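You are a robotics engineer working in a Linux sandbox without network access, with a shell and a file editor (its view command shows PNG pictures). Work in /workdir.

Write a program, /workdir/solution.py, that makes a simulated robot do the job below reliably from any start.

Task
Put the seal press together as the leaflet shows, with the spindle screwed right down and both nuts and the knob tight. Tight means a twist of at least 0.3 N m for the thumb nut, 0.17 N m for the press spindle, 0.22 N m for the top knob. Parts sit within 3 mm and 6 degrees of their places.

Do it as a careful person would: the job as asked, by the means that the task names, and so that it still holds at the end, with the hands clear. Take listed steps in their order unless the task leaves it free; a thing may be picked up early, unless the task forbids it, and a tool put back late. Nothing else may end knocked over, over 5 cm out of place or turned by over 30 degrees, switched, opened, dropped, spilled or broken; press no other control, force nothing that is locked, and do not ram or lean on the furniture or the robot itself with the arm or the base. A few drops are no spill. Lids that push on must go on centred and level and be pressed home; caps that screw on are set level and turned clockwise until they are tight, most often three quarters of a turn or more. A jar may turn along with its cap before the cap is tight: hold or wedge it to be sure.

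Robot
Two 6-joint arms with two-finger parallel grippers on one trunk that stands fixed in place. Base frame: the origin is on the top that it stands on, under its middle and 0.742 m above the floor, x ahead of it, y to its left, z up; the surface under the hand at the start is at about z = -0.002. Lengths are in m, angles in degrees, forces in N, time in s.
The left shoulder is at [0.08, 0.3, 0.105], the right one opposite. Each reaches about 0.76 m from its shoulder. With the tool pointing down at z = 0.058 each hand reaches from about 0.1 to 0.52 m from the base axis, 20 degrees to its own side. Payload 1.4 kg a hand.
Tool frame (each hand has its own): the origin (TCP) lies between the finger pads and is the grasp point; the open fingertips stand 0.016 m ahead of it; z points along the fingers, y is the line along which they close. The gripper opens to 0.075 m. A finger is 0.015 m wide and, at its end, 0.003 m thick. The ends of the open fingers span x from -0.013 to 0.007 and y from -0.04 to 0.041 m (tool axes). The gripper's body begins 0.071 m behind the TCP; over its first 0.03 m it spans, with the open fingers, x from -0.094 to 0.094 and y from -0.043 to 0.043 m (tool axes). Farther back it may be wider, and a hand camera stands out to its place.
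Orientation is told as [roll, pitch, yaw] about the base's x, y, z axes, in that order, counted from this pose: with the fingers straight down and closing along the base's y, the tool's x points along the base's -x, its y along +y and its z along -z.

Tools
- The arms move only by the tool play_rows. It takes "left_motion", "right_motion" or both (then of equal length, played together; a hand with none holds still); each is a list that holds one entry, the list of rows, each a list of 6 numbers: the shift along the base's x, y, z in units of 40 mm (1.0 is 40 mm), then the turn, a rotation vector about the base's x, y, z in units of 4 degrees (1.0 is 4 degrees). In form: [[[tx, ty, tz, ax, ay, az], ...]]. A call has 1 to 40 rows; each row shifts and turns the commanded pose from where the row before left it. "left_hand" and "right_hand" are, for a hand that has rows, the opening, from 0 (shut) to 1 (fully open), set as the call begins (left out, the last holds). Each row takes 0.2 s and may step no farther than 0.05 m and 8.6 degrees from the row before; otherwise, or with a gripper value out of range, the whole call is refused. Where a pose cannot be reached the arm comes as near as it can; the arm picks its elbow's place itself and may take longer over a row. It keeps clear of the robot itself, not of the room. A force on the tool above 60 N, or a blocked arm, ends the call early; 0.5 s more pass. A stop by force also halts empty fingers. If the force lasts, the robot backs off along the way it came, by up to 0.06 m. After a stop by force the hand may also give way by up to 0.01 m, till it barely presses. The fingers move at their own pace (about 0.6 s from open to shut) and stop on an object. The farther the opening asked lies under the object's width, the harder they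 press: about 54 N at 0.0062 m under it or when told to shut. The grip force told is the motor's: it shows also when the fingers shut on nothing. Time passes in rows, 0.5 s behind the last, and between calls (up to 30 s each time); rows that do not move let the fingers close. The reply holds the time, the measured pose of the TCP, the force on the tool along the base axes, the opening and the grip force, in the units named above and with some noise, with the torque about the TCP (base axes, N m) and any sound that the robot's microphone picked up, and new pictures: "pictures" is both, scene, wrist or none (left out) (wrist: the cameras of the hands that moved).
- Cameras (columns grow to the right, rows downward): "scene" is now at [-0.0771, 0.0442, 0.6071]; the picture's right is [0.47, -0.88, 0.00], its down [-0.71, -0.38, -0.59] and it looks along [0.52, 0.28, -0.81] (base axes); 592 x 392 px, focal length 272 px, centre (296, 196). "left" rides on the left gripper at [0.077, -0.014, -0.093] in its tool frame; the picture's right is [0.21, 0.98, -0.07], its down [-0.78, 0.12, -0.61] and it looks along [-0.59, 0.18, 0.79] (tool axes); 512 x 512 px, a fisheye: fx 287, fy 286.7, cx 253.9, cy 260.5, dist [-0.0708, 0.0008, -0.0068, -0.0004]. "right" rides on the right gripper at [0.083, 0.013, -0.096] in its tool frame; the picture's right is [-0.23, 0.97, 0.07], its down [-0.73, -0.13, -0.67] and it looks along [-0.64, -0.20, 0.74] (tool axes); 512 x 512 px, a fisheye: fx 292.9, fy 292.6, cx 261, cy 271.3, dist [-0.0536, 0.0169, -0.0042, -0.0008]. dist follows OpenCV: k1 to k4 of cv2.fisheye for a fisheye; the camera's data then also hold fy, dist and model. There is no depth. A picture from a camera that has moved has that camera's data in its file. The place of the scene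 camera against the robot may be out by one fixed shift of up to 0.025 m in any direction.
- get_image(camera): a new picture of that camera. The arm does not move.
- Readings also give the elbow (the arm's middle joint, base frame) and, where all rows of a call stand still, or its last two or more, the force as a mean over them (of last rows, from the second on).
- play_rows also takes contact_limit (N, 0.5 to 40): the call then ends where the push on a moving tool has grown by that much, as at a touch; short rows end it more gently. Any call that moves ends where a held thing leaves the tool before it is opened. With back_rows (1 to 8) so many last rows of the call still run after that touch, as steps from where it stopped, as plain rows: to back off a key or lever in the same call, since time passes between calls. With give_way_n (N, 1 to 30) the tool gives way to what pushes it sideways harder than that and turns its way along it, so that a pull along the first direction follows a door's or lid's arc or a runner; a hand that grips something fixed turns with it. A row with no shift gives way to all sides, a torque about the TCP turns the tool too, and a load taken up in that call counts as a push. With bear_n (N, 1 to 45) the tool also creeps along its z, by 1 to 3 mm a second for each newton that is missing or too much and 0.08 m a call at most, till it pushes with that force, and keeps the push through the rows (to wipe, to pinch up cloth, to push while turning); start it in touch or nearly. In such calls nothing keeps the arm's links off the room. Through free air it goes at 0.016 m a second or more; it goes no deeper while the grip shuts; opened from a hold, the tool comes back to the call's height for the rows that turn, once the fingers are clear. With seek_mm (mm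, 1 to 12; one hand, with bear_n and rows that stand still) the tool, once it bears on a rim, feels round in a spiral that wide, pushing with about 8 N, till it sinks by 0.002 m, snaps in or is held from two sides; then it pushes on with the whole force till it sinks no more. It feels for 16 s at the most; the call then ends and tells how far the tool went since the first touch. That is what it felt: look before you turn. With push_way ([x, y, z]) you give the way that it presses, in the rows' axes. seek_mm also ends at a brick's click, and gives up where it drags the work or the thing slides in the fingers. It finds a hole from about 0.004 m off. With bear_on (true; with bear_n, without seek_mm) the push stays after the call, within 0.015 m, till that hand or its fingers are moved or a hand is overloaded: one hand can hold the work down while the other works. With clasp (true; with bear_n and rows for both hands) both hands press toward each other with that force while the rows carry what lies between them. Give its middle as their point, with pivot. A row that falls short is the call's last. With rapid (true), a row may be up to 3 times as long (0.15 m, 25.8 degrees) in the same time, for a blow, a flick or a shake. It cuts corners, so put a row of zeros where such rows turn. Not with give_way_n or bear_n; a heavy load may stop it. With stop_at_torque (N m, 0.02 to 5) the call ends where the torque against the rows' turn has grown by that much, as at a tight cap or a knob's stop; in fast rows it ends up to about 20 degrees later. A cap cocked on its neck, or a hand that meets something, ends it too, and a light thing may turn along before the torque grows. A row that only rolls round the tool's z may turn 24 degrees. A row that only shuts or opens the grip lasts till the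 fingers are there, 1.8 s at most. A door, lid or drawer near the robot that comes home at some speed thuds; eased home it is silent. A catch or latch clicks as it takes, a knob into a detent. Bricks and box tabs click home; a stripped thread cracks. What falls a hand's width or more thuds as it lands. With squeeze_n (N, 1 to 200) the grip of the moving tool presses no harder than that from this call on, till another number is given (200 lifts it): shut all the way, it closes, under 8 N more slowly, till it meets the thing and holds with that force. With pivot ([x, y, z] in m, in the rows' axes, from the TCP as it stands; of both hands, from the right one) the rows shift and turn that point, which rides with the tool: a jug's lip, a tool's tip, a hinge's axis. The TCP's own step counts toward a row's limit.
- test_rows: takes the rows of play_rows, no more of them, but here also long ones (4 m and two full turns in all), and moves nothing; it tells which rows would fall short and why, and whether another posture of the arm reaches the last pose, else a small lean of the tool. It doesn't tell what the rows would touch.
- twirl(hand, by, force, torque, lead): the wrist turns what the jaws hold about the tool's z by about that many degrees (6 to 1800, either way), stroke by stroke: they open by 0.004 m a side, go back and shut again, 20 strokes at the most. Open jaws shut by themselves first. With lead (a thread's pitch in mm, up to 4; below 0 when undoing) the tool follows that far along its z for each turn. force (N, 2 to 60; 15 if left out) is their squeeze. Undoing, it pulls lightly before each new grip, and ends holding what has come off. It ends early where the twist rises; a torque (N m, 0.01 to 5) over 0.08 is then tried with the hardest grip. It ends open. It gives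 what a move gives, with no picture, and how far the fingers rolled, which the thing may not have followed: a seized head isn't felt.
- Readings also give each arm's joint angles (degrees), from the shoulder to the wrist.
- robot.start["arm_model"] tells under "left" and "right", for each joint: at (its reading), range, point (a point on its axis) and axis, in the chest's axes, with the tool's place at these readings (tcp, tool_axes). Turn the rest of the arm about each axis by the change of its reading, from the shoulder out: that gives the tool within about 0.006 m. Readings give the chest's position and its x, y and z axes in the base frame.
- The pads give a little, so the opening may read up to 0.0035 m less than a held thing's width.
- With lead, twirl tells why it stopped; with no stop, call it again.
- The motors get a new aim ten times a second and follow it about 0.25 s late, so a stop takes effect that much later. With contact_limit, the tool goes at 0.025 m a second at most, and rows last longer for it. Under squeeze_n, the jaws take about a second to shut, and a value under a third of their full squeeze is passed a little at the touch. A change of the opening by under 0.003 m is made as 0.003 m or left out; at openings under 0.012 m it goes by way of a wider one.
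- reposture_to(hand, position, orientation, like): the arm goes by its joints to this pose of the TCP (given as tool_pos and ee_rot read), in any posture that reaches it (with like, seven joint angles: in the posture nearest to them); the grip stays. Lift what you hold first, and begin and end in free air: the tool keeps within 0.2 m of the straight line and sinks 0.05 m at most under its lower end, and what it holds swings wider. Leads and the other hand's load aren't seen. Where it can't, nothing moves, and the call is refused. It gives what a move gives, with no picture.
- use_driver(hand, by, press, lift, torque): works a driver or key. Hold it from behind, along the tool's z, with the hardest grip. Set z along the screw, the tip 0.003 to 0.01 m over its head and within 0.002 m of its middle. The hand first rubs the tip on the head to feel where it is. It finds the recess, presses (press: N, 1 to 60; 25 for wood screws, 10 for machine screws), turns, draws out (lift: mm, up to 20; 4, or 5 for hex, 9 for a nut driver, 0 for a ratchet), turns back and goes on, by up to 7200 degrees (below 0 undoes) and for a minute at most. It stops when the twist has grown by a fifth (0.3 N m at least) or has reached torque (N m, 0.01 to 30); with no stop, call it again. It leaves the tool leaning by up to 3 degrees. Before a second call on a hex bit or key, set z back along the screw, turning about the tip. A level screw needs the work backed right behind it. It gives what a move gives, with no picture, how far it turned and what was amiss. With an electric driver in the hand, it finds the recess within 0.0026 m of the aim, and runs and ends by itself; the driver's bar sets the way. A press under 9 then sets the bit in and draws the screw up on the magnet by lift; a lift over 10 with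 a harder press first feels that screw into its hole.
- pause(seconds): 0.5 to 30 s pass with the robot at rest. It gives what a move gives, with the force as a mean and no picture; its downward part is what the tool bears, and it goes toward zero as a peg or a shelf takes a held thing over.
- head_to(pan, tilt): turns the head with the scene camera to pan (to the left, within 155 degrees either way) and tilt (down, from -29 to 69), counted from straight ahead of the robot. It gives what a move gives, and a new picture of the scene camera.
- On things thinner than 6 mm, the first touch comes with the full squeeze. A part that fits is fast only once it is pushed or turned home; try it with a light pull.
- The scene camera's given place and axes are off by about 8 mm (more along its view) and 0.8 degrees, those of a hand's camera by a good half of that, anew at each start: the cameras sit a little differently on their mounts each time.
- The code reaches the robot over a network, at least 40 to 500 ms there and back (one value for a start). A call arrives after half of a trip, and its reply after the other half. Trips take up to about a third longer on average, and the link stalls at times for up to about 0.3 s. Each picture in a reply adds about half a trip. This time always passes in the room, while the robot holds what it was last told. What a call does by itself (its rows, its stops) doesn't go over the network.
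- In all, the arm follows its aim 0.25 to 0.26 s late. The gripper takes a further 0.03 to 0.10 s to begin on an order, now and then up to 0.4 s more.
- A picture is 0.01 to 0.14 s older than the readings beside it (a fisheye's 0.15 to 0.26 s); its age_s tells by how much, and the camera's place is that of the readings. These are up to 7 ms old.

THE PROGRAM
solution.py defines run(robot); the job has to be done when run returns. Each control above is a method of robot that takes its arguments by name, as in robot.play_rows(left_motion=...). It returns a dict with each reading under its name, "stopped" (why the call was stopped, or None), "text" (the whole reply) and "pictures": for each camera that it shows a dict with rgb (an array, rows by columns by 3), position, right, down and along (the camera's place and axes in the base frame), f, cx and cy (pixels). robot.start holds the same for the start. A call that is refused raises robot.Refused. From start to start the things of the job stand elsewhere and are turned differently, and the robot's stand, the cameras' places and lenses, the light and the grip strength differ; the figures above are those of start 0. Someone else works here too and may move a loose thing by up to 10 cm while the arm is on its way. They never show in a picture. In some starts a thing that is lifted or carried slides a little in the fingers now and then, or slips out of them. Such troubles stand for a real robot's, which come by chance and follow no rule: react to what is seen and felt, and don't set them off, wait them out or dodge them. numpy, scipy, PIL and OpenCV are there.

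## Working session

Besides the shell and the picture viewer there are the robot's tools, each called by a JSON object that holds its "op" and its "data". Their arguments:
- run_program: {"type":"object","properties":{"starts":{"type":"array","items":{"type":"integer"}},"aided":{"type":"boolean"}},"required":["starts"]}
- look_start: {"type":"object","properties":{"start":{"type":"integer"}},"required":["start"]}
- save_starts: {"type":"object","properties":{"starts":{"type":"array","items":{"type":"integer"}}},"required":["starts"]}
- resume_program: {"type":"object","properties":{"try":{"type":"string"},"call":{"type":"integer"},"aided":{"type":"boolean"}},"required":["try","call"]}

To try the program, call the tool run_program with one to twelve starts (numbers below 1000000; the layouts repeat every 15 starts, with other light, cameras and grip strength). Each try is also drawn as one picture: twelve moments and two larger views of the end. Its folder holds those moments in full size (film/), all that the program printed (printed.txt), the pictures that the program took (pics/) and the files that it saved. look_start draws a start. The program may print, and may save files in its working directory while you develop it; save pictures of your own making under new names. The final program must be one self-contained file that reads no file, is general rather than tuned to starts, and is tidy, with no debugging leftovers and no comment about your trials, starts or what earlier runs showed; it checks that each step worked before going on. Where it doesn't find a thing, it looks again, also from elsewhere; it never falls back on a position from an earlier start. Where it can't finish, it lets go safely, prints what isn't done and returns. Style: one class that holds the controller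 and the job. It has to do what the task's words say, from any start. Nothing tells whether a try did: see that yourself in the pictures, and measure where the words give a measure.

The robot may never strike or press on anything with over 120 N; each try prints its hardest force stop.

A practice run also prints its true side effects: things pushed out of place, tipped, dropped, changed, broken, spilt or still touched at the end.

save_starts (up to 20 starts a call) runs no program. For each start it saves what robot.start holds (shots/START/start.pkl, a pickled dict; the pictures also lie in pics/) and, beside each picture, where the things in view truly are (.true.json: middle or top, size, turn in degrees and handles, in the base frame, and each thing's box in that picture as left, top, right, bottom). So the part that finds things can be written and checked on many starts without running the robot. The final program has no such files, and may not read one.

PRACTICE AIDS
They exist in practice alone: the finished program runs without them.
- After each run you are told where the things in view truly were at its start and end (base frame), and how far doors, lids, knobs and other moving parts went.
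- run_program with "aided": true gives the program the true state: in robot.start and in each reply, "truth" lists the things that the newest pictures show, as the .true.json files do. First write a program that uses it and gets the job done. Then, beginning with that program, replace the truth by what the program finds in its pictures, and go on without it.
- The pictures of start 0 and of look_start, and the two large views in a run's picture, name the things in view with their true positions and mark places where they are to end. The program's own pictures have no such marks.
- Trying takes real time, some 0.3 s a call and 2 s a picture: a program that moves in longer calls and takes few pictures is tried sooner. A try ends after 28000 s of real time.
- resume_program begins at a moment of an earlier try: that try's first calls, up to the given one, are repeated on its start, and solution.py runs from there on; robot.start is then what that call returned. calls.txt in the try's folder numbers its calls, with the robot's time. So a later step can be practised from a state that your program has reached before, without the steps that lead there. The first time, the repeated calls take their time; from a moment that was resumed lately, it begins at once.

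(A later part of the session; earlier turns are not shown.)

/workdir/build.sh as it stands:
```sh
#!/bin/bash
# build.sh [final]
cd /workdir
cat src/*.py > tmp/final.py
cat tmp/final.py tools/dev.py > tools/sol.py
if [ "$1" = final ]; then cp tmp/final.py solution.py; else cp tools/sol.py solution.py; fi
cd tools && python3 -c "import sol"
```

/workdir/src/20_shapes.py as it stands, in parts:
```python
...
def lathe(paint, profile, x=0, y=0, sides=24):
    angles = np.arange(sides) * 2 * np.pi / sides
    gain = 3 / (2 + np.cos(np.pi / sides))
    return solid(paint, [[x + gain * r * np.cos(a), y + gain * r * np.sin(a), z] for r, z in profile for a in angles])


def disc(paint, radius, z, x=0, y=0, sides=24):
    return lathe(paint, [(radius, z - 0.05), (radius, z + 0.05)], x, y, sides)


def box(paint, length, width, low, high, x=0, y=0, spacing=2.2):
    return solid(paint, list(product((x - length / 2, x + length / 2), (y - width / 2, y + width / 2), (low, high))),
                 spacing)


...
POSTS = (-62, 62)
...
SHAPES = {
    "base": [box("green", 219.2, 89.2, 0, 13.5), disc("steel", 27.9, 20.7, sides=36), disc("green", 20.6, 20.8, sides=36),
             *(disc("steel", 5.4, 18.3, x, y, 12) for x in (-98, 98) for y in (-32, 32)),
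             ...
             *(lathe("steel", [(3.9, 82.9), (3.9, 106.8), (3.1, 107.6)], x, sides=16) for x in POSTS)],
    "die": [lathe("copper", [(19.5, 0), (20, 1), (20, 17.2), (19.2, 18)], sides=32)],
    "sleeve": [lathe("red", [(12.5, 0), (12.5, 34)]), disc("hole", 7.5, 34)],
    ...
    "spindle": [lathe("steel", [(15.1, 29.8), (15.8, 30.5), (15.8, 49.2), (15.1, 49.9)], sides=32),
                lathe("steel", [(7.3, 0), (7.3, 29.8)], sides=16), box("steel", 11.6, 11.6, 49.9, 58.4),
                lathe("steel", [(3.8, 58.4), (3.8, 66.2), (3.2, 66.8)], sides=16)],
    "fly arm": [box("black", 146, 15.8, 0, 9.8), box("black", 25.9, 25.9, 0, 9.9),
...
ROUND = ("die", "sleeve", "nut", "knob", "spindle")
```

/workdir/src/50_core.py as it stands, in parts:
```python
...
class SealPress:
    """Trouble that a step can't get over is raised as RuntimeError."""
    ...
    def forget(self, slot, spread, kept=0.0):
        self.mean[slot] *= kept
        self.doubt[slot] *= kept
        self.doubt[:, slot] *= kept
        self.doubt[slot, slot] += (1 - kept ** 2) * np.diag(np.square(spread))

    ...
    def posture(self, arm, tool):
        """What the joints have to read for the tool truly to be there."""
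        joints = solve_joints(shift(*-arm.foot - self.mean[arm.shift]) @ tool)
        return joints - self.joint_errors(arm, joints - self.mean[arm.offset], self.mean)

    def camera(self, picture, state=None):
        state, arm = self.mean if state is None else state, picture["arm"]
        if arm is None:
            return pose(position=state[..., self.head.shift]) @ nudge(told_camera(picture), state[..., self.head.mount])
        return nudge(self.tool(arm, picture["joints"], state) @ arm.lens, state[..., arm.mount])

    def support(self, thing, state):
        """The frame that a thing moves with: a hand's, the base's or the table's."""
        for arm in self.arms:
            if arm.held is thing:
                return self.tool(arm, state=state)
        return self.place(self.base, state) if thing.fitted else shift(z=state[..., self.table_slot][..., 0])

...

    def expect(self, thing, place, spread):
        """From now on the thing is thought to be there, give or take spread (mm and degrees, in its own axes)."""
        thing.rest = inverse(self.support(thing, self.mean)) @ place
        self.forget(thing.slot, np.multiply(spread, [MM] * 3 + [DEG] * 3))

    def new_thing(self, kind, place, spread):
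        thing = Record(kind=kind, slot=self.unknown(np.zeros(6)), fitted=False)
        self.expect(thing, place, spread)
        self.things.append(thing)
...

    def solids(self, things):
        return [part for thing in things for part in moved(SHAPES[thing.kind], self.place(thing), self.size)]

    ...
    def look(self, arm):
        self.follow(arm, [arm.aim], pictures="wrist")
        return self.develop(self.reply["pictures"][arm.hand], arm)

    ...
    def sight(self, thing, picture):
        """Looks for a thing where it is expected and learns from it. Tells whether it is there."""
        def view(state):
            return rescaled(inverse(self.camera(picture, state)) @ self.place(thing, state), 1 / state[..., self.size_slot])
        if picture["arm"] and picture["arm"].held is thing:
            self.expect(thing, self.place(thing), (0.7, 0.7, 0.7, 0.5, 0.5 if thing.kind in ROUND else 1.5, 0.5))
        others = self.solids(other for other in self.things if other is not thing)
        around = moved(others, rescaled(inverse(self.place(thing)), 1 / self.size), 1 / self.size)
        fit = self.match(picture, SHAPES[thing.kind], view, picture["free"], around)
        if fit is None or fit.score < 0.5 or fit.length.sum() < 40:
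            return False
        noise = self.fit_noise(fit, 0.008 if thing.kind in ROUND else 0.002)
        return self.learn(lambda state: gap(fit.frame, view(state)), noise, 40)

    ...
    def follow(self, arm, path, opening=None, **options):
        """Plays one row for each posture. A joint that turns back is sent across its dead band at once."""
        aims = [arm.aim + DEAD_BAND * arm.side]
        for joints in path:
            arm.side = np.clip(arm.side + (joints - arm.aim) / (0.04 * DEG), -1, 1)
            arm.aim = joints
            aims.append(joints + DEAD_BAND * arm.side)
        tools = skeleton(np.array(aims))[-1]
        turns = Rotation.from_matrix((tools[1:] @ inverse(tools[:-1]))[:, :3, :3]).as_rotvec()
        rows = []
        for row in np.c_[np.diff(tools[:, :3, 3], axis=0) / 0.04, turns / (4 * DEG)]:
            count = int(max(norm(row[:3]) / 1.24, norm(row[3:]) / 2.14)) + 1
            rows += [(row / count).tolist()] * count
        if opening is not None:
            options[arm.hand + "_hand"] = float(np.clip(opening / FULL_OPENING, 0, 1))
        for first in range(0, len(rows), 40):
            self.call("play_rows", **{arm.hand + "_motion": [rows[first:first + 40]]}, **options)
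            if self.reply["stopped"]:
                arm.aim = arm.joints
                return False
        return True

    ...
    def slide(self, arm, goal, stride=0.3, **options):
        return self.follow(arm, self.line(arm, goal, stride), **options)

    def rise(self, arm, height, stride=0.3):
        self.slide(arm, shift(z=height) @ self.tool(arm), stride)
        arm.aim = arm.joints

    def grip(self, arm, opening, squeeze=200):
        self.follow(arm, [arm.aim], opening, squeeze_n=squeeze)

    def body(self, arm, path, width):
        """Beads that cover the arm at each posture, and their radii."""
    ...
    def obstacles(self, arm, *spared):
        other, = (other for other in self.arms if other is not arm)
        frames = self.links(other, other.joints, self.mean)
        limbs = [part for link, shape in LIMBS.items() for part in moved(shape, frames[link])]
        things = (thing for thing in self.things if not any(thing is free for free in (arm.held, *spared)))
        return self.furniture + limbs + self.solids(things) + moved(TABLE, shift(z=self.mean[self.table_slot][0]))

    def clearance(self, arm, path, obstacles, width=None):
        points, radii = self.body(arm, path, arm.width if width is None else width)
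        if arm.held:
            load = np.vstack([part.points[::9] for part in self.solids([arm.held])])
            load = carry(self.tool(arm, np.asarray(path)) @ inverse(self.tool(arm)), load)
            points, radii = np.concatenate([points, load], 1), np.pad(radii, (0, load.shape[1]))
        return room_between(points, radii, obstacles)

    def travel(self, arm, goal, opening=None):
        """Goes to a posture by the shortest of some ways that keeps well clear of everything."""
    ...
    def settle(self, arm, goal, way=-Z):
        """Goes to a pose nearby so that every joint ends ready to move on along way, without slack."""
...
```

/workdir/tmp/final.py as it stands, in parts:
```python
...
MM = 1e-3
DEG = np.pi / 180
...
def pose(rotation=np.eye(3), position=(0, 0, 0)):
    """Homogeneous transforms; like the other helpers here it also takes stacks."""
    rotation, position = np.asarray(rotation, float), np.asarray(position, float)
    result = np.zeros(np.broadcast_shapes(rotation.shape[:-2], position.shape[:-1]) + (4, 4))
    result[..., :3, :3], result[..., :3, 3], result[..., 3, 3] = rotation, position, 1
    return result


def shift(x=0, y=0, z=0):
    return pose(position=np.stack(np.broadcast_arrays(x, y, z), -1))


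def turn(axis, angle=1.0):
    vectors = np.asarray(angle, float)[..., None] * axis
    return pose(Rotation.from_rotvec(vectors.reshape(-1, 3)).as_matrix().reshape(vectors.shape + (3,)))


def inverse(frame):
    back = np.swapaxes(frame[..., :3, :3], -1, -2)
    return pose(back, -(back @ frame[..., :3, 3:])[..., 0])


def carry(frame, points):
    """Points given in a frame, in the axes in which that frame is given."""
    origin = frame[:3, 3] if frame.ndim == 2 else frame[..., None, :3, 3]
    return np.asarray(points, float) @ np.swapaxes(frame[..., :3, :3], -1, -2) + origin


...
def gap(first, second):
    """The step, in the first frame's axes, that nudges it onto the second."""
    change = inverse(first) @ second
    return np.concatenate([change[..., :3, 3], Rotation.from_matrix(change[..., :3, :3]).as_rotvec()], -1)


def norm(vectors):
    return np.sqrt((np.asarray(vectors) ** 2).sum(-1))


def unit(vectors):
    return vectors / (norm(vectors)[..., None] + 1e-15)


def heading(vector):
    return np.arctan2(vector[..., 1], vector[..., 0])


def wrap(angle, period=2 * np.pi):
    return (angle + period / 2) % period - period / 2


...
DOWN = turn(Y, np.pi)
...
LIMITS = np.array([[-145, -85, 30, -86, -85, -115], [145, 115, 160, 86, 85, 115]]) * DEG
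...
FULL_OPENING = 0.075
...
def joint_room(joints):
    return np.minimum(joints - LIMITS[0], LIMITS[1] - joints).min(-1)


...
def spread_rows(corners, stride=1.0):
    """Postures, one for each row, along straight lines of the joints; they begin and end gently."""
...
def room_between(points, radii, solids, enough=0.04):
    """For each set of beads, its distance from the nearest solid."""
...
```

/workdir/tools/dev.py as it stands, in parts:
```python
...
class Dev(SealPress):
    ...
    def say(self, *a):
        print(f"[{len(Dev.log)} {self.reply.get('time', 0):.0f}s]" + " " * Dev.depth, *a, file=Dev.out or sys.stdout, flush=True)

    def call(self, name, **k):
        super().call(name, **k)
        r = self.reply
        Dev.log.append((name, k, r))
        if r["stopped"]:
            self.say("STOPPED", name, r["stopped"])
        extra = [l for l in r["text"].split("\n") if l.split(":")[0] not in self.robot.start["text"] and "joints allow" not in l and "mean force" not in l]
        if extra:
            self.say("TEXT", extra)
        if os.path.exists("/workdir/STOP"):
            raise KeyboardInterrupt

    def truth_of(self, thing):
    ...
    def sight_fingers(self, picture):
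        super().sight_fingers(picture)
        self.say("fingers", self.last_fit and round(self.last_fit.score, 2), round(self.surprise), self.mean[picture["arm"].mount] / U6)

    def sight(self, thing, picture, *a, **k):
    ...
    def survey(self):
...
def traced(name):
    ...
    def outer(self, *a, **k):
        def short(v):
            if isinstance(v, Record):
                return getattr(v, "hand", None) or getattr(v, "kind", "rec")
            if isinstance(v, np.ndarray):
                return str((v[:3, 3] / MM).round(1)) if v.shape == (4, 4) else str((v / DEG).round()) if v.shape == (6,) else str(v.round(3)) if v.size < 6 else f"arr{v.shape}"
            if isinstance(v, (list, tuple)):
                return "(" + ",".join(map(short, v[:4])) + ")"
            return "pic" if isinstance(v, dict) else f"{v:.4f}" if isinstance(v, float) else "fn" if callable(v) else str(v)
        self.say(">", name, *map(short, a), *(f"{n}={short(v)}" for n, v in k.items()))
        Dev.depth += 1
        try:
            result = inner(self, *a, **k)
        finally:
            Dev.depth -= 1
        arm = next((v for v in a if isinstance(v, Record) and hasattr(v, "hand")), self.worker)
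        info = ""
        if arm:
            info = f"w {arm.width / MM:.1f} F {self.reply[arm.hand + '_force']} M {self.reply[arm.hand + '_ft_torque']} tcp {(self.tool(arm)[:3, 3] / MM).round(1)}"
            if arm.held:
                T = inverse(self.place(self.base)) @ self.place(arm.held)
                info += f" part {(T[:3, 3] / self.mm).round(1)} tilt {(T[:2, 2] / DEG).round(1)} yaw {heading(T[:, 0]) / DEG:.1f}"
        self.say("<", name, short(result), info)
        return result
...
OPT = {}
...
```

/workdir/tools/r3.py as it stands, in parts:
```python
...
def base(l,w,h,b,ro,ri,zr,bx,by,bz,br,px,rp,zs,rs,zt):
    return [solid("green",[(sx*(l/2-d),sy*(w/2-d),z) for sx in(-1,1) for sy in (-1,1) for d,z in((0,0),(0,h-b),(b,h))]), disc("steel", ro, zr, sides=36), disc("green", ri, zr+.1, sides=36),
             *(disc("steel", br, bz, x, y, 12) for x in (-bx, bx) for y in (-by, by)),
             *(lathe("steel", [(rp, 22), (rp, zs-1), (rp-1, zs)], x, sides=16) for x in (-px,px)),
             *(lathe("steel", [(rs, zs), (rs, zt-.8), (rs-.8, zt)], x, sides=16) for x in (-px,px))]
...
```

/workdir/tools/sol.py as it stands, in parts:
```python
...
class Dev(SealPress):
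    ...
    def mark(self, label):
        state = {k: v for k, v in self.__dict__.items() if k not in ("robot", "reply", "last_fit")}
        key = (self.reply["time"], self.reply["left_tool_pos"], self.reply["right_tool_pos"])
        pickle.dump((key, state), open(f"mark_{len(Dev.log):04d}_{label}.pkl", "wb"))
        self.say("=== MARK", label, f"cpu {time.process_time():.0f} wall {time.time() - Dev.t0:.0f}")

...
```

```bash
cd /workdir && python - <<'EOF'
p='src/20_shapes.py';s=open(p).read()
old=s[s.index('    "base": ['):s.index('    "die": [')]
new='''    "base": [box("green", 219.8, 89.6, 0.7, 14.7), disc("steel", 27.9, 21.9, sides=36), disc("green", 20.7, 22, sides=36),
             *(disc("steel", 5.4, 19.2, x, y, 12) for x in (-98.1, 98.1) for y in (-32.1, 32.1)),
             *(lathe("green", [(6.9, 20), (6.9, 55)], x, sides=16) for x in POSTS),
             *(lathe("steel", [(6.89, 50), (6.89, 83.7), (5.9, 84.7)], x, sides=16) for x in POSTS),
             *(lathe("steel", [(3.9, 84.7), (3.9, 108.1), (3.1, 108.9)], x, sides=16) for x in POSTS)],
'''
new=new.replace('''             *(lathe("green", [(6.9, 20), (6.9, 55)], x, sides=16) for x in POSTS),
''','').replace("(6.89, 50), (6.89, 83.7)","(6.9, 22), (6.9, 83.7)")
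s=s.replace(old,new)
s=s.replace('''box("steel", 11.6, 11.6, 49.9, 58.4),
                lathe("steel", [(3.8,''','''box("square", 11.6, 11.6, 49.9, 58.4),
                lathe("square", [(3.8,''')
open(p,'w').write(s)

p='src/50_core.py';s=open(p).read()
s=s.replace('''            count = int(max(norm(row[:3]) / 1.24, norm(row[3:]) / 2.14)) + 1
''','''            count = int(max(norm(row[:3]) / 1.24, norm(row[3:]) / 2.14) / (3 if options.get("rapid") else 1)) + 1
''')
s=s.replace('''        if picture["arm"] and picture["arm"].held is thing:
            self.expect(thing, self.place(thing), (0.7, 0.7, 0.7, 0.5, 0.5 if thing.kind in ROUND else 1.5, 0.5))
''','')
s=s.replace('''    def expect(self, thing, place, spread):
        """From now on the thing is thought to be there, give or take spread (mm and degrees, in its own axes)."""
        thing.rest = inverse(self.support(thing, self.mean)) @ place
        self.forget(thing.slot, np.multiply(spread, [MM] * 3 + [DEG] * 3))
''','''    def expect(self, thing, place, spread):
        """From now on the thing is thought to be there, give or take spread (mm and degrees, in its support's axes)."""
        thing.rest = inverse(self.support(thing, self.mean)) @ place
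        self.forget(thing.slot, np.zeros(6))
        back, pivot = thing.rest[:3, :3].T, Z * MIDDLES[thing.kind]
        steps = np.block([[back, np.cross(pivot, back.T).T], [0 * back, back]]) * spread * ([MM] * 3 + [DEG] * 3)
        self.doubt[thing.slot, thing.slot] = steps @ steps.T
''')
s=s.replace('''    def solids(self, things):''','''    def middle(self, thing):
        return carry(self.place(thing), Z * MIDDLES[thing.kind] * self.size)

    def solids(self, things):''')
open(p,'w').write(s)
EOF
cat > src/45_parts.py <<'EOF'

# ---------------------------------------------------------------- the parts (in mm, for a kit of size 1)

def part(grip, width, seat, gates, squeeze=200, pitch=0, twist=0):
    """grip: height at which it is held. seat and gates: height of its foot when it is home, and where it may catch on
    the way there. twist: what it is tightened to (N m), well over what is asked, as the reading includes friction."""
    return Record(grip=grip, width=width, seat=seat, gates=gates, squeeze=squeeze, pitch=pitch, twist=twist)


PARTS = {
    "die": part(15, 40, 16, (22,)),
    "sleeve": part(25, 25, 22, (109, 84), squeeze=20),
    "plate": part(20, 42, 42, (95, 70)),
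    "bridge": part(10, 36, 84, (109,)),
    "nut": part(11, 27.2, 102, (109,), pitch=1.25, twist=0.7),
    "spindle": part(41, 31, 76, (106,), pitch=4, twist=0.55),
    "fly arm": part(8.5, 26, 126, (143, 135)),
    "knob": part(17.5, 29, 136, (143,), pitch=1.25, twist=0.55),
}
STEPS = (("die", 0), ("sleeve", -62), ("sleeve", 62), ("plate", 0), ("bridge", 0), ("nut", -62), ("nut", 62),
         ("spindle", 0), ("fly arm", 0), ("knob", 0))
MIDDLES = {"base": 0, "block": 17.5 * MM, **{kind: PARTS[kind].grip * MM for kind in PARTS}}
HOSTS = {"spindle": "bridge", "fly arm": "spindle", "knob": "spindle"}
SEARCH = [(0, 0)] * 2 + [(0.75 * MM * n ** 0.5 * np.cos(2.4 * n), 0.75 * MM * n ** 0.5 * np.sin(2.4 * n)) for n in range(1, 15)]

EOF
cat > src/70_job.py <<'EOF'

    # ------------------------------------------------------------ viewpoints

    def view(self, arm, point, height, roll=0, tilt=0):
        """A picture of a point from about that height above it, with the hand turned about so."""
        bearing = heading(point - arm.foot)
        rolls, tilts, backs, ups = np.array(list(product(np.arange(-100, 101, 25) * DEG, np.arange(0, 46, 15) * DEG,
                                                         (-0.1, -0.04, 0, 0.05, 0.1, 0.2), (0, 0.04)))).T
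        frames = shift(*point) @ shift(z=height + ups) @ turn(Z, bearing) @ shift(-backs)
        tools = frames @ turn(Y, -tilts) @ turn(Z, rolls) @ DOWN
        postures = self.posture(arm, tools)
        sights = unit(carry(inverse(tools), [point])[:, 0] - arm.lens[:3, 3])
        cost = (np.abs(rolls - roll) + np.abs(tilts - tilt) + 4 * np.abs(backs) + 5 * ups
                + 8 * np.maximum(norm(sights - unit(np.array([-0.3, 0, 1]))) - 0.2, 0))
        cost[joint_room(postures) < 2 * DEG] = np.inf
        order = np.argsort(cost)[:min(100, np.isfinite(cost).sum())]
        margin = 0.02 if arm.trained else 0.035
        clear = order[self.clearance(arm, postures[order], self.obstacles(arm), FULL_OPENING) > margin] if len(order) else []
        if not len(clear):
            raise RuntimeError("no place to look from")
        self.travel(arm, postures[clear[0]], None if arm.held else FULL_OPENING)
        return self.look(arm)

    def sight_all(self, picture, reach=0.3):
        """Sights what lies near the camera, and tells which things were where they are expected."""
        eye, held = self.camera(picture)[:3, 3], picture["arm"] and picture["arm"].held
        return [thing for thing in self.things if norm(self.middle(thing) - eye) < reach + 0.15 * (thing is self.base)
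                and thing is not held and self.sight(thing, picture)]

    def train(self, arm):
        """Learns an arm's errors from views of the base."""
        for roll, tilt in ((0, 0), (-75, 0), (-50, 30), (25, 30), (75, 0)):
            picture = self.view(arm, self.middle(self.base), 0.16, roll * DEG, tilt * DEG)
            self.sight_fingers(picture)
            self.sight_all(picture)
        arm.trained = True

    # ------------------------------------------------------------ choosing a grasp

    def grasp(self, kind, spins, tilts):
        """Poses of the tool on a part, in the part's axes."""
        height = PARTS[kind].grip * self.mm + 0.002 * np.abs(np.sin(2 * tilts)) * (np.abs(tilts) < 47 * DEG)
        return shift(z=height) @ turn(Z, spins) @ turn(Y, -tilts) @ DOWN @ shift(z=-0.008)

    def grasps(self, kind, place):
        """The grasps that come from above on a part at that place, with level jaws, and their tilts against its axis."""
        up = place[2, :3]
        spins = heading(up) + np.arange(24) * 15 * DEG if kind in ROUND else (0, np.pi)
        spins, tilts = np.array(list(product(spins, np.arange(-24, 24) * 7.5 * DEG))).T
        grasps = self.grasp(kind, spins, tilts)
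        good = (grasps[:, :3, 2] @ up < -np.cos(47 * DEG)) & (np.abs(grasps[:, :3, 1] @ up) < 0.2)
        return grasps[good], tilts[good]

    def rate(self, arm, tools, lifts, width, *spared):
        """A cost for each pose at which to grip or let go, coming from that far off."""
        low, high = self.posture(arm, tools), self.posture(arm, pose(position=lifts) @ tools)
        slack = np.minimum(joint_room(low), joint_room(high))
        cost = np.where(slack > 0, np.abs(low[:, 5]) + np.maximum(4 - slack / DEG, 0) / 2, np.inf)
        good = np.flatnonzero(slack > 0)
        if len(good):
            *obstacles, table = self.obstacles(arm, *spared)
            room = room_between(*self.body(arm, [*low[good], *high[good]], width), obstacles).reshape(2, -1).min(0)
            cost[good] += np.where(room > 0, np.maximum(0.012 - room, 0) / 0.003, np.inf)
            cost[good] += np.where(room_between(*self.body(arm, low[good], width), [table]) > -0.001, 0, np.inf)
        return cost

    def lifts(self, kind, places, grasps):
        """The way by which the hand comes and goes: along the fingers, but straight up from the spindle's block."""
        standing = (places[..., 2, 2:3] > 0.7) & (kind == "spindle")
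        return np.where(standing, 0.04 * Z, 0.035 * unit(0.5 * Z - (places @ grasps)[..., :3, 2]))

    def rate_grasps(self, arm, thing, places, grasps):
        width = PARTS[thing.kind].width * self.mm + 0.014
        return self.rate(arm, places @ grasps, self.lifts(thing.kind, places, grasps), width, thing)

    def seats(self, kind, x):
        """The poses, in the base's axes, in which a part may go home."""
        centre, spins = [x * self.mm, 0], np.arange(24) * 15 * DEG if kind in ROUND else np.array([0, np.pi])
        for host in self.things:
            if host.fitted and host.kind == HOSTS.get(kind):
                place = inverse(self.place(self.base)) @ self.place(host)
                centre, spins = carry(place, Z * 0.04)[:2], spins + wrap(heading(place[:, 0]), np.pi / 2)
        return shift(*centre, PARTS[kind].seat * self.mm) @ turn(Z, spins)

    def rate_seats(self, thing, seats, grasp):
        arm, part, tools = self.worker, PARTS[thing.kind], self.place(self.base) @ seats @ grasp
        cost = self.rate(arm, tools, Z * ((part.gates[0] - part.seat) * self.mm + 0.01), part.width * self.mm + 0.01, thing)
        if part.pitch:
            return np.max([np.roll(cost, step) for step in range(9)], 0)
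        return cost + 12 * norm((seats @ grasp @ arm.lens)[:, :2, 3])

    def choose_grasp(self, thing, place, x):
        """The best grasp by which the working arm can take a part at that place and also fit it, if there is one."""
        grasps, tilts = self.grasps(thing.kind, place)
        cost = self.rate_grasps(self.worker, thing, place, grasps) + np.abs(tilts) / (8 * DEG)
        seats, best, least = self.seats(thing.kind, x), None, np.inf
        while cost.min(initial=np.inf) < least:
            index = cost.argmin()
            total = cost[index] + self.rate_seats(thing, seats, grasps[index]).min()
            if total < least:
                best, least = grasps[index], total
            cost[tilts == tilts[index]] = np.inf
        return best

    # ------------------------------------------------------------ taking a part

    def take(self, arm, thing, grasp):
        part, lift = PARTS[thing.kind], self.lifts(thing.kind, self.place(thing), grasp)
        self.travel(arm, self.posture(arm, shift(*lift) @ self.place(thing) @ grasp), FULL_OPENING)
        for share in (0.9, 0.6, 0.6):
            self.settle(arm, shift(*share * lift) @ self.place(thing) @ grasp, -unit(lift))
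            self.expect(thing, self.place(thing), (2, 2, 1, 0.3, 0.3, 1))
            if not self.sight(thing, self.look(arm)):
                raise RuntimeError(f"the {thing.kind} is not where it was")
            if share < 0.9 and norm(np.cross(unit(lift), (self.tool(arm) - self.place(thing) @ grasp)[:3, 3])) < 0.003:
                break
        self.grip(arm, part.width * self.mm + 0.014)
        self.slide(arm, self.place(thing) @ grasp, 0.15)
        place = self.place(thing)
        if (self.tool(arm) - place @ grasp)[2, 3] > 0.004:
            raise RuntimeError(f"the fingers met something at the {thing.kind}")
        self.grip(arm, 0, part.squeeze)
        hold, planned = inverse(self.tool(arm)) @ place, inverse(grasp)
        pivot = Z * part.grip * self.mm
        rotation = (turn(Y, gap(grasp, inverse(hold))[4] * -1) @ planned)[:3, :3]
        arm.held = thing
        self.expect(thing, self.tool(arm) @ pose(rotation, carry(hold, pivot) * [1, 0, 1] - rotation @ pivot), np.zeros(6))
        self.check_grip(arm)
        self.slide(arm, shift(*lift) @ self.tool(arm))
        arm.aim = arm.joints
        self.sight_load(arm, self.look(arm))

    def check_grip(self, arm):
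        if abs(arm.width + 0.0012 - PARTS[arm.held.kind].width * self.mm) > 0.004:
            raise RuntimeError(f"the {arm.held.kind} is not in the fingers")

    def sight_load(self, arm, picture):
        """Finds how the part sits in the fingers, also if it has slid."""
        self.check_grip(arm)
        for spread in ((0.7, 0.7, 0.7, 0.5, 0.5 if arm.held.kind in ROUND else 1.5, 0.5), (4, 1, 4, 1, 5, 1)):
            self.expect(arm.held, self.place(arm.held), spread)
            if self.sight(arm.held, picture):
                return
        raise RuntimeError(f"the {arm.held.kind} sits badly in the fingers")

    def let_go(self, arm, fitted, lift=0.04):
        thing, place = arm.held, self.place(arm.held)
        self.grip(arm, arm.width + 0.012)
        arm.held, thing.fitted = None, fitted
        self.expect(thing, place, (1.5, 1.5, 1.5, 1, 1, 1))
        self.rise(arm, lift)

    # ------------------------------------------------------------ fitting a part

    def hand_for(self, arm, spot):
        """The pose of the tool that puts what it holds at a pose given in the base's axes."""
        return self.place(self.base) @ spot @ inverse(self.place(arm.held)) @ self.tool(arm)

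    def spot(self, thing):
        return inverse(self.place(self.base)) @ self.place(thing)

    def hover(self, arm, spot, tolerance, looks):
        """Brings the held part to a pose given in the base's axes."""
        for attempt in range(looks + 2):
            self.settle(arm, self.hand_for(arm, spot))
            if attempt < looks:
                picture = self.look(arm)
                self.sight_load(arm, picture)
                self.sight_all(picture, 0.22)
            miss = gap(spot, self.spot(arm.held))
            if norm(miss[:2]) + (0 if arm.held.kind in ROUND else 0.03 * abs(miss[5])) < tolerance * (1 + attempt / 4):
                return

    def lower(self, arm, height, stride=0.08):
        """Aims the held part straight at a height over the base's foot, and tells how far it stays above that."""
        aim = self.tool(arm, arm.aim)
        lead = aim[2, 3] - self.tool(arm)[2, 3]
        self.slide(arm, shift(z=height - self.spot(arm.held)[2, 3] - lead) @ aim, stride)
        return self.spot(arm.held)[2, 3] - height

    def sink(self, arm, goal, step=0.002):
        """Lowers the held part step by step to a height, and tells whether nothing held it up."""
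        start = self.spot(arm.held)[2, 3]
        heights = np.linspace(start, goal, max(int((start - goal) / step), 0) + 2)[1:]
        return all(self.lower(arm, height, 25 * step) < 0.001 + step / 5 for height in heights)

    def stir(self, arm, radius, twist):
        """Moves the held part round in a small circle and to and fro about its axis."""
        phase = np.linspace(0, 2 * np.pi, 10)[1:]
        size = np.r_[np.ones(8), 0] * radius
        centre = shift(*self.middle(arm.held))
        moves = shift(size * np.cos(phase), size * np.sin(phase)) @ centre @ turn(Z, twist * np.sin(phase)) @ inverse(centre)
        self.follow(arm, self.posture(arm, moves @ self.tool(arm, arm.aim)))

    def pass_gate(self, arm, seat, gate):
        """Gets the held part past a rim at that height, by light taps round where the cameras show it."""
        for attempt, offset in enumerate(SEARCH):
            self.hover(arm, shift(*offset, gate + 0.004 - seat[2, 3]) @ seat, 0.7 * MM, (2, 1, 0, 0)[attempt % 4])
            self.sink(arm, gate - 0.005)
            if self.spot(arm.held)[2, 3] > gate - 0.0035:
                self.stir(arm, 1.2 * MM, (8 if arm.held.kind == "fly arm" else 1.5) * DEG)
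                self.sink(arm, gate - 0.005)
            if self.spot(arm.held)[2, 3] < gate - 0.0035:
                return
            self.rise(arm, 0.004)
        raise RuntimeError(f"the {arm.held.kind} does not go on")

    def push_home(self, arm, seat):
        for _ in range(4):
            self.sink(arm, seat[2, 3] + 0.003, 0.008)
            self.sink(arm, seat[2, 3] - 0.004, 0.003)
            if self.spot(arm.held)[2, 3] < seat[2, 3] + 0.002:
                return
            self.stir(arm, 1 * MM, 1.5 * DEG)

    def fit(self, thing, x):
        arm, part, seats = self.worker, PARTS[thing.kind], self.seats(thing.kind, x)
        seat = seats[self.rate_seats(thing, seats, inverse(self.place(thing)) @ self.tool(arm)).argmin()]
        above = shift(z=(part.gates[0] - part.seat) * self.mm + 0.012) @ seat
        self.travel(arm, np.clip(self.posture(arm, self.hand_for(arm, above)), *LIMITS))
        picture = self.look(arm)
        self.sight_load(arm, picture)
        self.sight_all(picture, 0.22)
        if part.pitch:
            self.start_thread(arm, seat, part.gates[0] * self.mm)
        else:
            for gate in part.gates:
                self.pass_gate(arm, seat, gate * self.mm)
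            self.push_home(arm, seat)
        self.let_go(arm, True, 0.03)
        self.sight_all(self.look(arm))

    # ------------------------------------------------------------ screwing

    def arc(self, arm, thing, tool, angles):
        """Postures that turn a pose of the tool about a part's axis, and follow its thread."""
        centre = shift(*self.place(thing)[:3, 3])
        lead = shift(z=angles * PARTS[thing.kind].pitch * self.mm / (2 * np.pi))
        return self.posture(arm, lead @ centre @ turn(Z, angles) @ inverse(centre) @ tool)

    def sweep(self, arm, thing, tool):
        """The angles, falling, through which that pose of the tool can be turned about a part."""
        angles = np.arange(48, -49, -1) * 5 * DEG
        postures = self.arc(arm, thing, tool, angles)
        room = room_between(*self.body(arm, postures, PARTS[thing.kind].width * self.mm + 0.012), self.obstacles(arm, thing))
        bad = (joint_room(postures) < DEG) | (room < 0.001) | (norm(np.gradient(postures, axis=0)) > 15 * DEG)
        run = np.cumsum(bad)
        return angles[(run == run[48]) & ~bad & ~bad[48]]

    def stroke(self, arm, thing, tool, angles, stride=1.7, **options):
        return self.follow(arm, spread_rows([arm.aim, *self.arc(arm, thing, tool, angles)], stride), rapid=True, **options)

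    def start_thread(self, arm, seat, gate):
        """Sets the held part on its thread and turns it till a light pull shows that it has caught."""
        thing = arm.held
        for offset in SEARCH:
            self.hover(arm, shift(*offset, gate + 0.004 - seat[2, 3]) @ seat, 0.6 * MM, 2)
            self.sink(arm, gate - 0.012)
            tool, rest = self.tool(arm, arm.aim), self.spot(thing)[2, 3]
            angles = self.sweep(arm, thing, tool)
            self.stroke(arm, thing, tool, np.r_[0, angles[angles < 0]], 1, stop_at_torque=0.25)
            if self.lower(arm, rest + 0.004) < -0.003:
                self.lower(arm, self.spot(thing)[2, 3])
                return
            self.rise(arm, 0.004)
        raise RuntimeError(f"the {thing.kind} does not catch its thread")

    def screw_down(self, thing):
        arm, part = self.worker, PARTS[thing.kind]
        upright = shift(*self.place(thing)[:3, 3]) @ turn(Z, heading(self.middle(thing) - arm.foot))
        spins, tilts = np.array(list(product((0, -70, 70), (0, 6, 12, 18, 24, 30)))).T * DEG
        options = [(tool, self.sweep(arm, thing, tool), tilt) for tool, tilt in zip(upright @ self.grasp(thing.kind, spins, tilts), tilts)]
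        tool, angles, _ = max(options, key=lambda option: len(option[1]) - option[2] / (2 * DEG))
        opening = part.width * self.mm + 0.012
        self.travel(arm, np.clip(self.posture(arm, tool @ shift(z=-0.03)), *LIMITS), opening)
        self.slide(arm, tool, 0.2)
        now, turned = 0, 0
        while turned < 10 * 2 * np.pi:
            self.stroke(arm, thing, tool, angles[angles >= now][::-1])
            arm.aim = arm.joints
            self.grip(arm, 0, 25)
            start = heading(self.tool(arm)[:, 1])
            free = self.stroke(arm, thing, tool, angles, stop_at_torque=0.2)
            self.grip(arm, opening)
            swept = (start - heading(self.tool(arm)[:, 1]) + 0.2) % (2 * np.pi) - 0.2
            now, turned = angles[0] - swept, turned + max(swept, 1)
            tool = shift(z=-swept * part.pitch * self.mm / (2 * np.pi)) @ tool
            if not free:
                now, tight = self.tighten(thing, tool, now, angles)
                if tight:
                    break
        self.slide(arm, self.tool(arm) @ shift(z=-0.03))

    def tighten(self, thing, tool, now, angles):
        """Turns on in small steps with the hardest grip. Tells the angle reached and whether the twist was."""
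        arm, part, start = self.worker, PARTS[thing.kind], min(angles[0], angles.mean() + 25 * DEG)
        self.stroke(arm, thing, tool, np.linspace(now, start, 12))
        arm.aim = arm.joints
        self.grip(arm, 0)
        for now in angles[angles < start][:16]:
            self.follow(arm, self.arc(arm, thing, tool, np.array([now])))
            tight = self.reply[arm.hand + "_ft_torque"][2] > part.twist
            if tight:
                break
        self.grip(arm, arm.width + 0.013)
        return now, tight

    def step(self, kind, x):
        thing = min((thing for thing in self.things if thing.kind == kind and not thing.fitted),
                    key=lambda thing: norm(self.middle(thing) - self.middle(self.base)))
        self.sight_all(self.view(self.worker, self.middle(thing), 0.09))
        grasp = self.choose_grasp(thing, self.place(thing), x)
        if grasp is None:
            raise RuntimeError("no grasp")
        self.take(self.worker, thing, grasp)
        self.fit(thing, x)
        if PARTS[kind].pitch:
            self.screw_down(thing)
            self.expect(thing, self.place(self.base) @ self.seats(kind, x)[0], (1, 1, 2, 0.3, 0.3, 0))
            self.sight_all(self.look(self.worker))

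    def work(self):
        if self.base is None:
            self.survey()
        for step in STEPS[len(self.done):]:
            self.step(*step)
            self.done.append(step)


def run(robot):
    SealPress(robot).work()
EOF
cat > tools/opt.py <<'EOF'
OPT.update(cheat=True, steps=8, trace="take hover sink stir pass_gate push_home start_thread stroke tighten let_go")
EOF
python - <<'EOF'
p='/workdir/tools/dev.py';s=open(p).read()
s=s.replace('''        self.say("<", name, short(result), info)''','''        thing = arm and (arm.held or next((v for v in a if isinstance(v, Record) and hasattr(v, "kind")), None))
        self.say("<", name, short(result), info, self.truth_of(thing).split("true")[-1] if thing else "")''')
s=s.replace('''        print(f"[{len(Dev.log)} {self.reply.get('time', 0):.0f}s]" + " " * Dev.depth, *a, file=Dev.out or sys.stdout, flush=True)''','''        text = " ".join(map(str, a))
        text = text if "\\n" in text else " ".join(text.replace("[ ", "[").replace(" ]", "]").replace(", ", " ").split()).replace("[ ", "[")
        print(f"[{len(Dev.log)} {self.reply.get('time', 0):.0f}s]" + " " * Dev.depth, text, file=Dev.out or sys.stdout, flush=True)''')
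s=s.replace('''and "mean force" not in l]''','''and "mean force" not in l and l != r["stopped"]]''')
open(p,'w').write(s)
EOF
./build.sh; cd tools; python mock.py 6 2>&1 | tail -12 | cut -c1-200
```

```text
           ~~~~~~~~~~~~^^^^^^^^^
  File "/workdir/tools/sol.py", line 1067, in step
    self.fit(thing, x)
    ~~~~~~~~^^^^^^^^^^
  File "/workdir/tools/sol.py", line 976, in fit
    self.start_thread(arm, seat, part.gates[0] * self.mm)
    ~~~~~~~~~~~~~~~~~^^^^^^^^^^^^^^^^^^^^^^^^^^^^^^^^^^^^
  File "/workdir/tools/sol.py", line 1226, in outer
    result = inner(self, *a, **k)
  File "/workdir/tools/sol.py", line 1017, in start_thread
    raise RuntimeError(f"the {thing.kind} does not catch its thread")
RuntimeError: the nut does not catch its thread
```

{"op": "run_program", "data": {"starts": [6,5,8,10], "aided": true}}

```text
start 6: the program ran to its end; ended at 688 s after 375 calls; force stops 1, the hardest at 60 N; side effects: none; picture: runs/012_start6/film.png
truly, at the start (base frame, m): counter die middle [0.391, 0.502, 0.002], turned -108.0 degrees; spring sleeve middle [0.128, 0.117, 0.009], turned 46.0 degrees; spring sleeve middle [0.246, -0.142, 0.009], turned 171.0 degrees; die plate middle [0.119, 0.528, 0.009], turned 140.0 degrees; press bridge middle [0.198, 0.405, 0.004], turned 167.0 degrees; fly arm middle [0.37, 0.152, 0.006], turned 125.0 degrees; thumb nut middle [0.132, -0.017, 0.001], turned -54.0 degrees; thumb nut middle [0.246, 0.011, 0.001], turned 98.0 degrees; press spindle middle [0.325, -0.035, 0.03], turned -30.0 degrees; top knob middle [0.396, 0.306, 0.006], turned 93.0 degrees; leaflet middle [0.599, 0.12, 0.135], turned -88.0 degrees; spindle block middle [0.325, -0.035, 0.01], turned -55.0 degrees
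truly, at the end (base frame, m): counter die middle [0.262, 0.192, 0.017], turned -151.0 degrees; spring sleeve middle [0.262, 0.251, 0.03], turned -15.0 degrees; die plate middle [0.262, 0.191, 0.049], turned -91.0 degrees; press bridge middle [0.262, 0.191, 0.084], turned 89.0 degrees; fly arm middle [0.37, 0.152, 0.006], turned 125.0 degrees; thumb nut middle [0.263, 0.251, 0.103], turned -76.0 degrees; thumb nut middle [0.262, 0.133, 0.098], turned -164.0 degrees; press spindle middle [0.325, -0.035, 0.03], turned -30.0 degrees; top knob middle [0.396, 0.306, 0.006], turned 93.0 degrees; spindle block middle [0.325, -0.035, 0.01], turned -55.0 degrees; leaflet middle [0.599, 0.12, 0.135], turned -88.0 degrees
, picture)
    ~~~~~~~~~~~~~~~^^^^^^^^^^^^^^
  File "solution.py", line 890, in sight_load
    self.check_grip(arm)
    ~~~~~~~~~~~~~~~^^^^^
  File "solution.py", line 886, in check_grip
    raise RuntimeError(f"the {arm.held.kind} is not in the fingers")
RuntimeError: the nut is not in the fingers

start 5: the program ran to its end; ended at 1264 s after 640 calls; force stops 0; side effects: sp spindle is still touched; picture: runs/012_start5/film.png
truly, at the start (base frame, m): counter die middle [0.387, -0.062, 0.003], turned 96.0 degrees; spring sleeve middle [0.611, -0.351, 0.011], turned 87.0 degrees; spring sleeve middle [0.348, 0.103, 0.011], turned 4.0 degrees; die plate middle [0.212, -0.172, 0.011], turned -55.0 degrees; press bridge middle [0.235, 0.207, 0.005], turned 44.0 degrees; fly arm middle [0.516, -0.134, 0.008], turned -43.0 degrees; thumb nut middle [0.408, -0.155, 0.002], turned -49.0 degrees; thumb nut middle [0.353, -0.292, 0.002], turned -6.0 degrees; press spindle middle [0.446, -0.263, 0.033], turned 62.0 degrees; top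 knob middle [0.239, 0.016, 0.008], turned 142.0 degrees; spindle block middle [0.446, -0.263, 0.012], turned -39.0 degrees; leaflet middle [0.54, 0.13, 0.121], turned -52.0 degrees
truly, at the end (base frame, m): counter die middle [0.31, -0.13, 0.019], turned 129.0 degrees; spring sleeve middle [0.271, -0.083, 0.033], turned 144.0 degrees; spring sleeve middle [0.348, -0.179, 0.033], turned -166.0 degrees; die plate middle [0.311, -0.131, 0.053], turned 129.0 degrees; press bridge middle [0.311, -0.131, 0.088], turned -52.0 degrees; fly arm middle [0.516, -0.134, 0.008], turned -43.0 degrees; thumb nut middle [0.349, -0.178, 0.103], turned -122.0 degrees; thumb nut middle [0.272, -0.083, 0.103], turned -26.0 degrees; press spindle middle [0.324, -0.118, 0.139], turned 147.0 degrees; top knob middle [0.239, 0.016, 0.008], turned 142.0 degrees; spindle block middle [0.45, -0.262, 0.012], turned -40.0 degrees; leaflet middle [0.54, 0.13, 0.121], turned -52.0 degrees
~~~~~~~~~~~~~~~~^^^^^^^^^^^^^^^^^^^^^^^^^^^^^^^^^^^^
  File "solution.py", line 1226, in outer
    result = inner(self, *a, **k)
  File "solution.py", line 1017, in start_thread
    raise RuntimeError(f"the {thing.kind} does not catch its thread")
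RuntimeError: the spindle does not catch its thread

start 8: the program ran to its end; ended at 610 s after 353 calls; force stops 0; side effects: none; picture: runs/012_start8/film.png
truly, at the start (base frame, m): counter die middle [0.62, -0.306, -0.001], turned 92.0 degrees; spring sleeve middle [0.172, -0.124, 0.007], turned -172.0 degrees; spring sleeve middle [0.237, 0.183, 0.007], turned -78.0 degrees; die plate middle [0.255, 0.071, 0.007], turned 94.0 degrees; press bridge middle [0.412, -0.039, 0.001], turned 21.0 degrees; fly arm middle [0.64, -0.176, 0.003], turned 127.0 degrees; thumb nut middle [0.36, -0.267, -0.002], turned 170.0 degrees; thumb nut middle [0.333, -0.333, -0.002], turned 118.0 degrees; press spindle middle [0.487, -0.093, 0.027], turned 66.0 degrees; top knob middle [0.252, -0.24, 0.004], turned 144.0 degrees; spindle block middle [0.487, -0.093, 0.007], turned -25.0 degrees; leaflet middle [0.581, 0.097, 0.123], turned -42.0 degrees
truly, at the end (base frame, m): counter die middle [0.314, -0.121, 0.014], turned 135.0 degrees; spring sleeve middle [0.356, -0.16, 0.027], turned 110.0 degrees; spring sleeve middle [0.275, -0.08, 0.027], turned -107.0 degrees; die plate middle [0.315, -0.121, 0.045], turned -45.0 degrees; press bridge middle [0.315, -0.12, 0.079], turned -44.0 degrees; fly arm middle [0.64, -0.176, 0.003], turned 127.0 degrees; thumb nut middle [0.412, -0.209, -0.002], turned 67.0 degrees; thumb nut middle [0.333, -0.333, -0.002], turned 118.0 degrees; press spindle middle [0.487, -0.093, 0.027], turned 66.0 degrees; top knob middle [0.252, -0.24, 0.004], turned 144.0 degrees; spindle block middle [0.487, -0.093, 0.007], turned -25.0 degrees; leaflet middle [0.581, 0.097, 0.123], turned -42.0 degrees
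^^^^^^^^^^^^^^^^^^^^^
  File "solution.py", line 742, in travel
    raise RuntimeError(f"the {arm.hand} arm did not arrive ({self.reply['stopped']})")
RuntimeError: the right arm did not arrive (stopped in row 7 (right hand): the held thing left the tool; the commanded pose is now the measured one)

start 10: the program ran to its end; ended at 143 s after 105 calls; force stops 0; side effects: none; picture: runs/012_start10/film.png
truly, at the start (base frame, m): counter die middle [0.096, 0.003, 0.005], turned -123.0 degrees; spring sleeve middle [0.167, 0.353, 0.013], turned -7.0 degrees; spring sleeve middle [0.654, 0.269, 0.013], turned 40.0 degrees; die plate middle [0.517, 0.397, 0.013], turned 158.0 degrees; press bridge middle [0.4, 0.494, 0.007], turned -173.0 degrees; fly arm middle [0.205, -0.097, 0.009], turned 61.0 degrees; thumb nut middle [0.17, 0.127, 0.004], turned 145.0 degrees; thumb nut middle [0.091, 0.115, 0.004], turned -99.0 degrees; press spindle middle [0.316, 0.027, 0.034], turned -170.0 degrees; top knob middle [0.255, 0.252, 0.01], turned 85.0 degrees; spindle block middle [0.316, 0.027, 0.013], turned -156.0 degrees; leaflet middle [0.596, 0.014, 0.139], turned -135.0 degrees
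truly, at the end (base frame, m): counter die middle [0.316, 0.211, 0.021], turned -105.0 degrees; spring sleeve middle [0.273, 0.167, 0.035], turned -117.0 degrees; spring sleeve middle [0.71, 0.304, 0.013], turned 38.0 degrees; die plate middle [0.517, 0.397, 0.013], turned 158.0 degrees; fly arm middle [0.205, -0.097, 0.009], turned 61.0 degrees; thumb nut middle [0.17, 0.127, 0.004], turned 145.0 degrees; thumb nut middle [0.091, 0.115, 0.004], turned -99.0 degrees; press spindle middle [0.316, 0.027, 0.034], turned -170.0 degrees; top knob middle [0.255, 0.252, 0.01], turned 85.0 degrees; leaflet middle [0.596, 0.014, 0.139], turned -135.0 degrees; spindle block middle [0.316, 0.027, 0.013], turned -156.0 degrees
f.take(self.worker, thing, grasp)
    ~~~~~~~~~^^^^^^^^^^^^^^^^^^^^^^^^^^^
  File "solution.py", line 1226, in outer
    result = inner(self, *a, **k)
  File "solution.py", line 865, in take
    raise RuntimeError(f"the {thing.kind} is not where it was")
RuntimeError: the sleeve is not where it was
```

```bash
cd /workdir; for d in runs/01[2-9]*; do echo $d; grep "MARK\|Error" $d/dev.txt | cut -c1-100 | sed 's/=== MARK//' | tr '\n' ' '; echo; done
```

```text
runs/012_start10
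[11 23s]  die cpu 3 wall 20 [40 61s]  sleeve cpu 5 wall 58 [100 135s]  sleeve cpu 7 wall 128     raise RuntimeError(f"the {thing.kind} is not where it was") RuntimeError: the sleeve is not where it was [105 143s]  end cpu 8 wall 135 
runs/012_start5
[11 26s]  die cpu 4 wall 23 [41 73s]  sleeve cpu 6 wall 68 [86 149s]  sleeve cpu 8 wall 144 [131 220s]  plate cpu 10 wall 209 [172 287s]  bridge cpu 12 wall 282 [204 343s]  nut cpu 14 wall 353 [331 634s]  nut cpu 17 wall 682 [427 862s]  spindle cpu 19 wall 933     raise RuntimeError(f"the {thing.kind} does not catch its thread") RuntimeError: the spindle does not catch its thread [640 1264s]  end cpu 26 wall 1399 
runs/012_start6
[11 23s]  die cpu 3 wall 19 [52 76s]  sleeve cpu 5 wall 73 [95 131s]  sleeve cpu 7 wall 131 [139 196s]  plate cpu 9 wall 192 [177 252s]  bridge cpu 11 wall 258 [217 308s]  nut cpu 12 wall 316 [302 518s]  nut cpu 15 wall 552     raise RuntimeError(f"the {arm.held.kind} is not in the fingers") RuntimeError: the nut is not in the fingers [375 688s]  end cpu 17 wall 750 
runs/012_start8
[11 26s]  die cpu 4 wall 21 [152 255s]  sleeve cpu 7 wall 247 [221 379s]  sleeve cpu 9 wall 380 [266 459s]  plate cpu 11 wall 463 [305 524s]  bridge cpu 12 wall 531 [340 585s]  nut cpu 14 wall 598     raise RuntimeError(f"the {arm.hand} arm did not arrive ({self.reply['stopped']})") RuntimeError: the right arm did not arrive (stopped in row 7 (right hand): the held thing left the t [353 610s]  end cpu 15 wall 619 
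```

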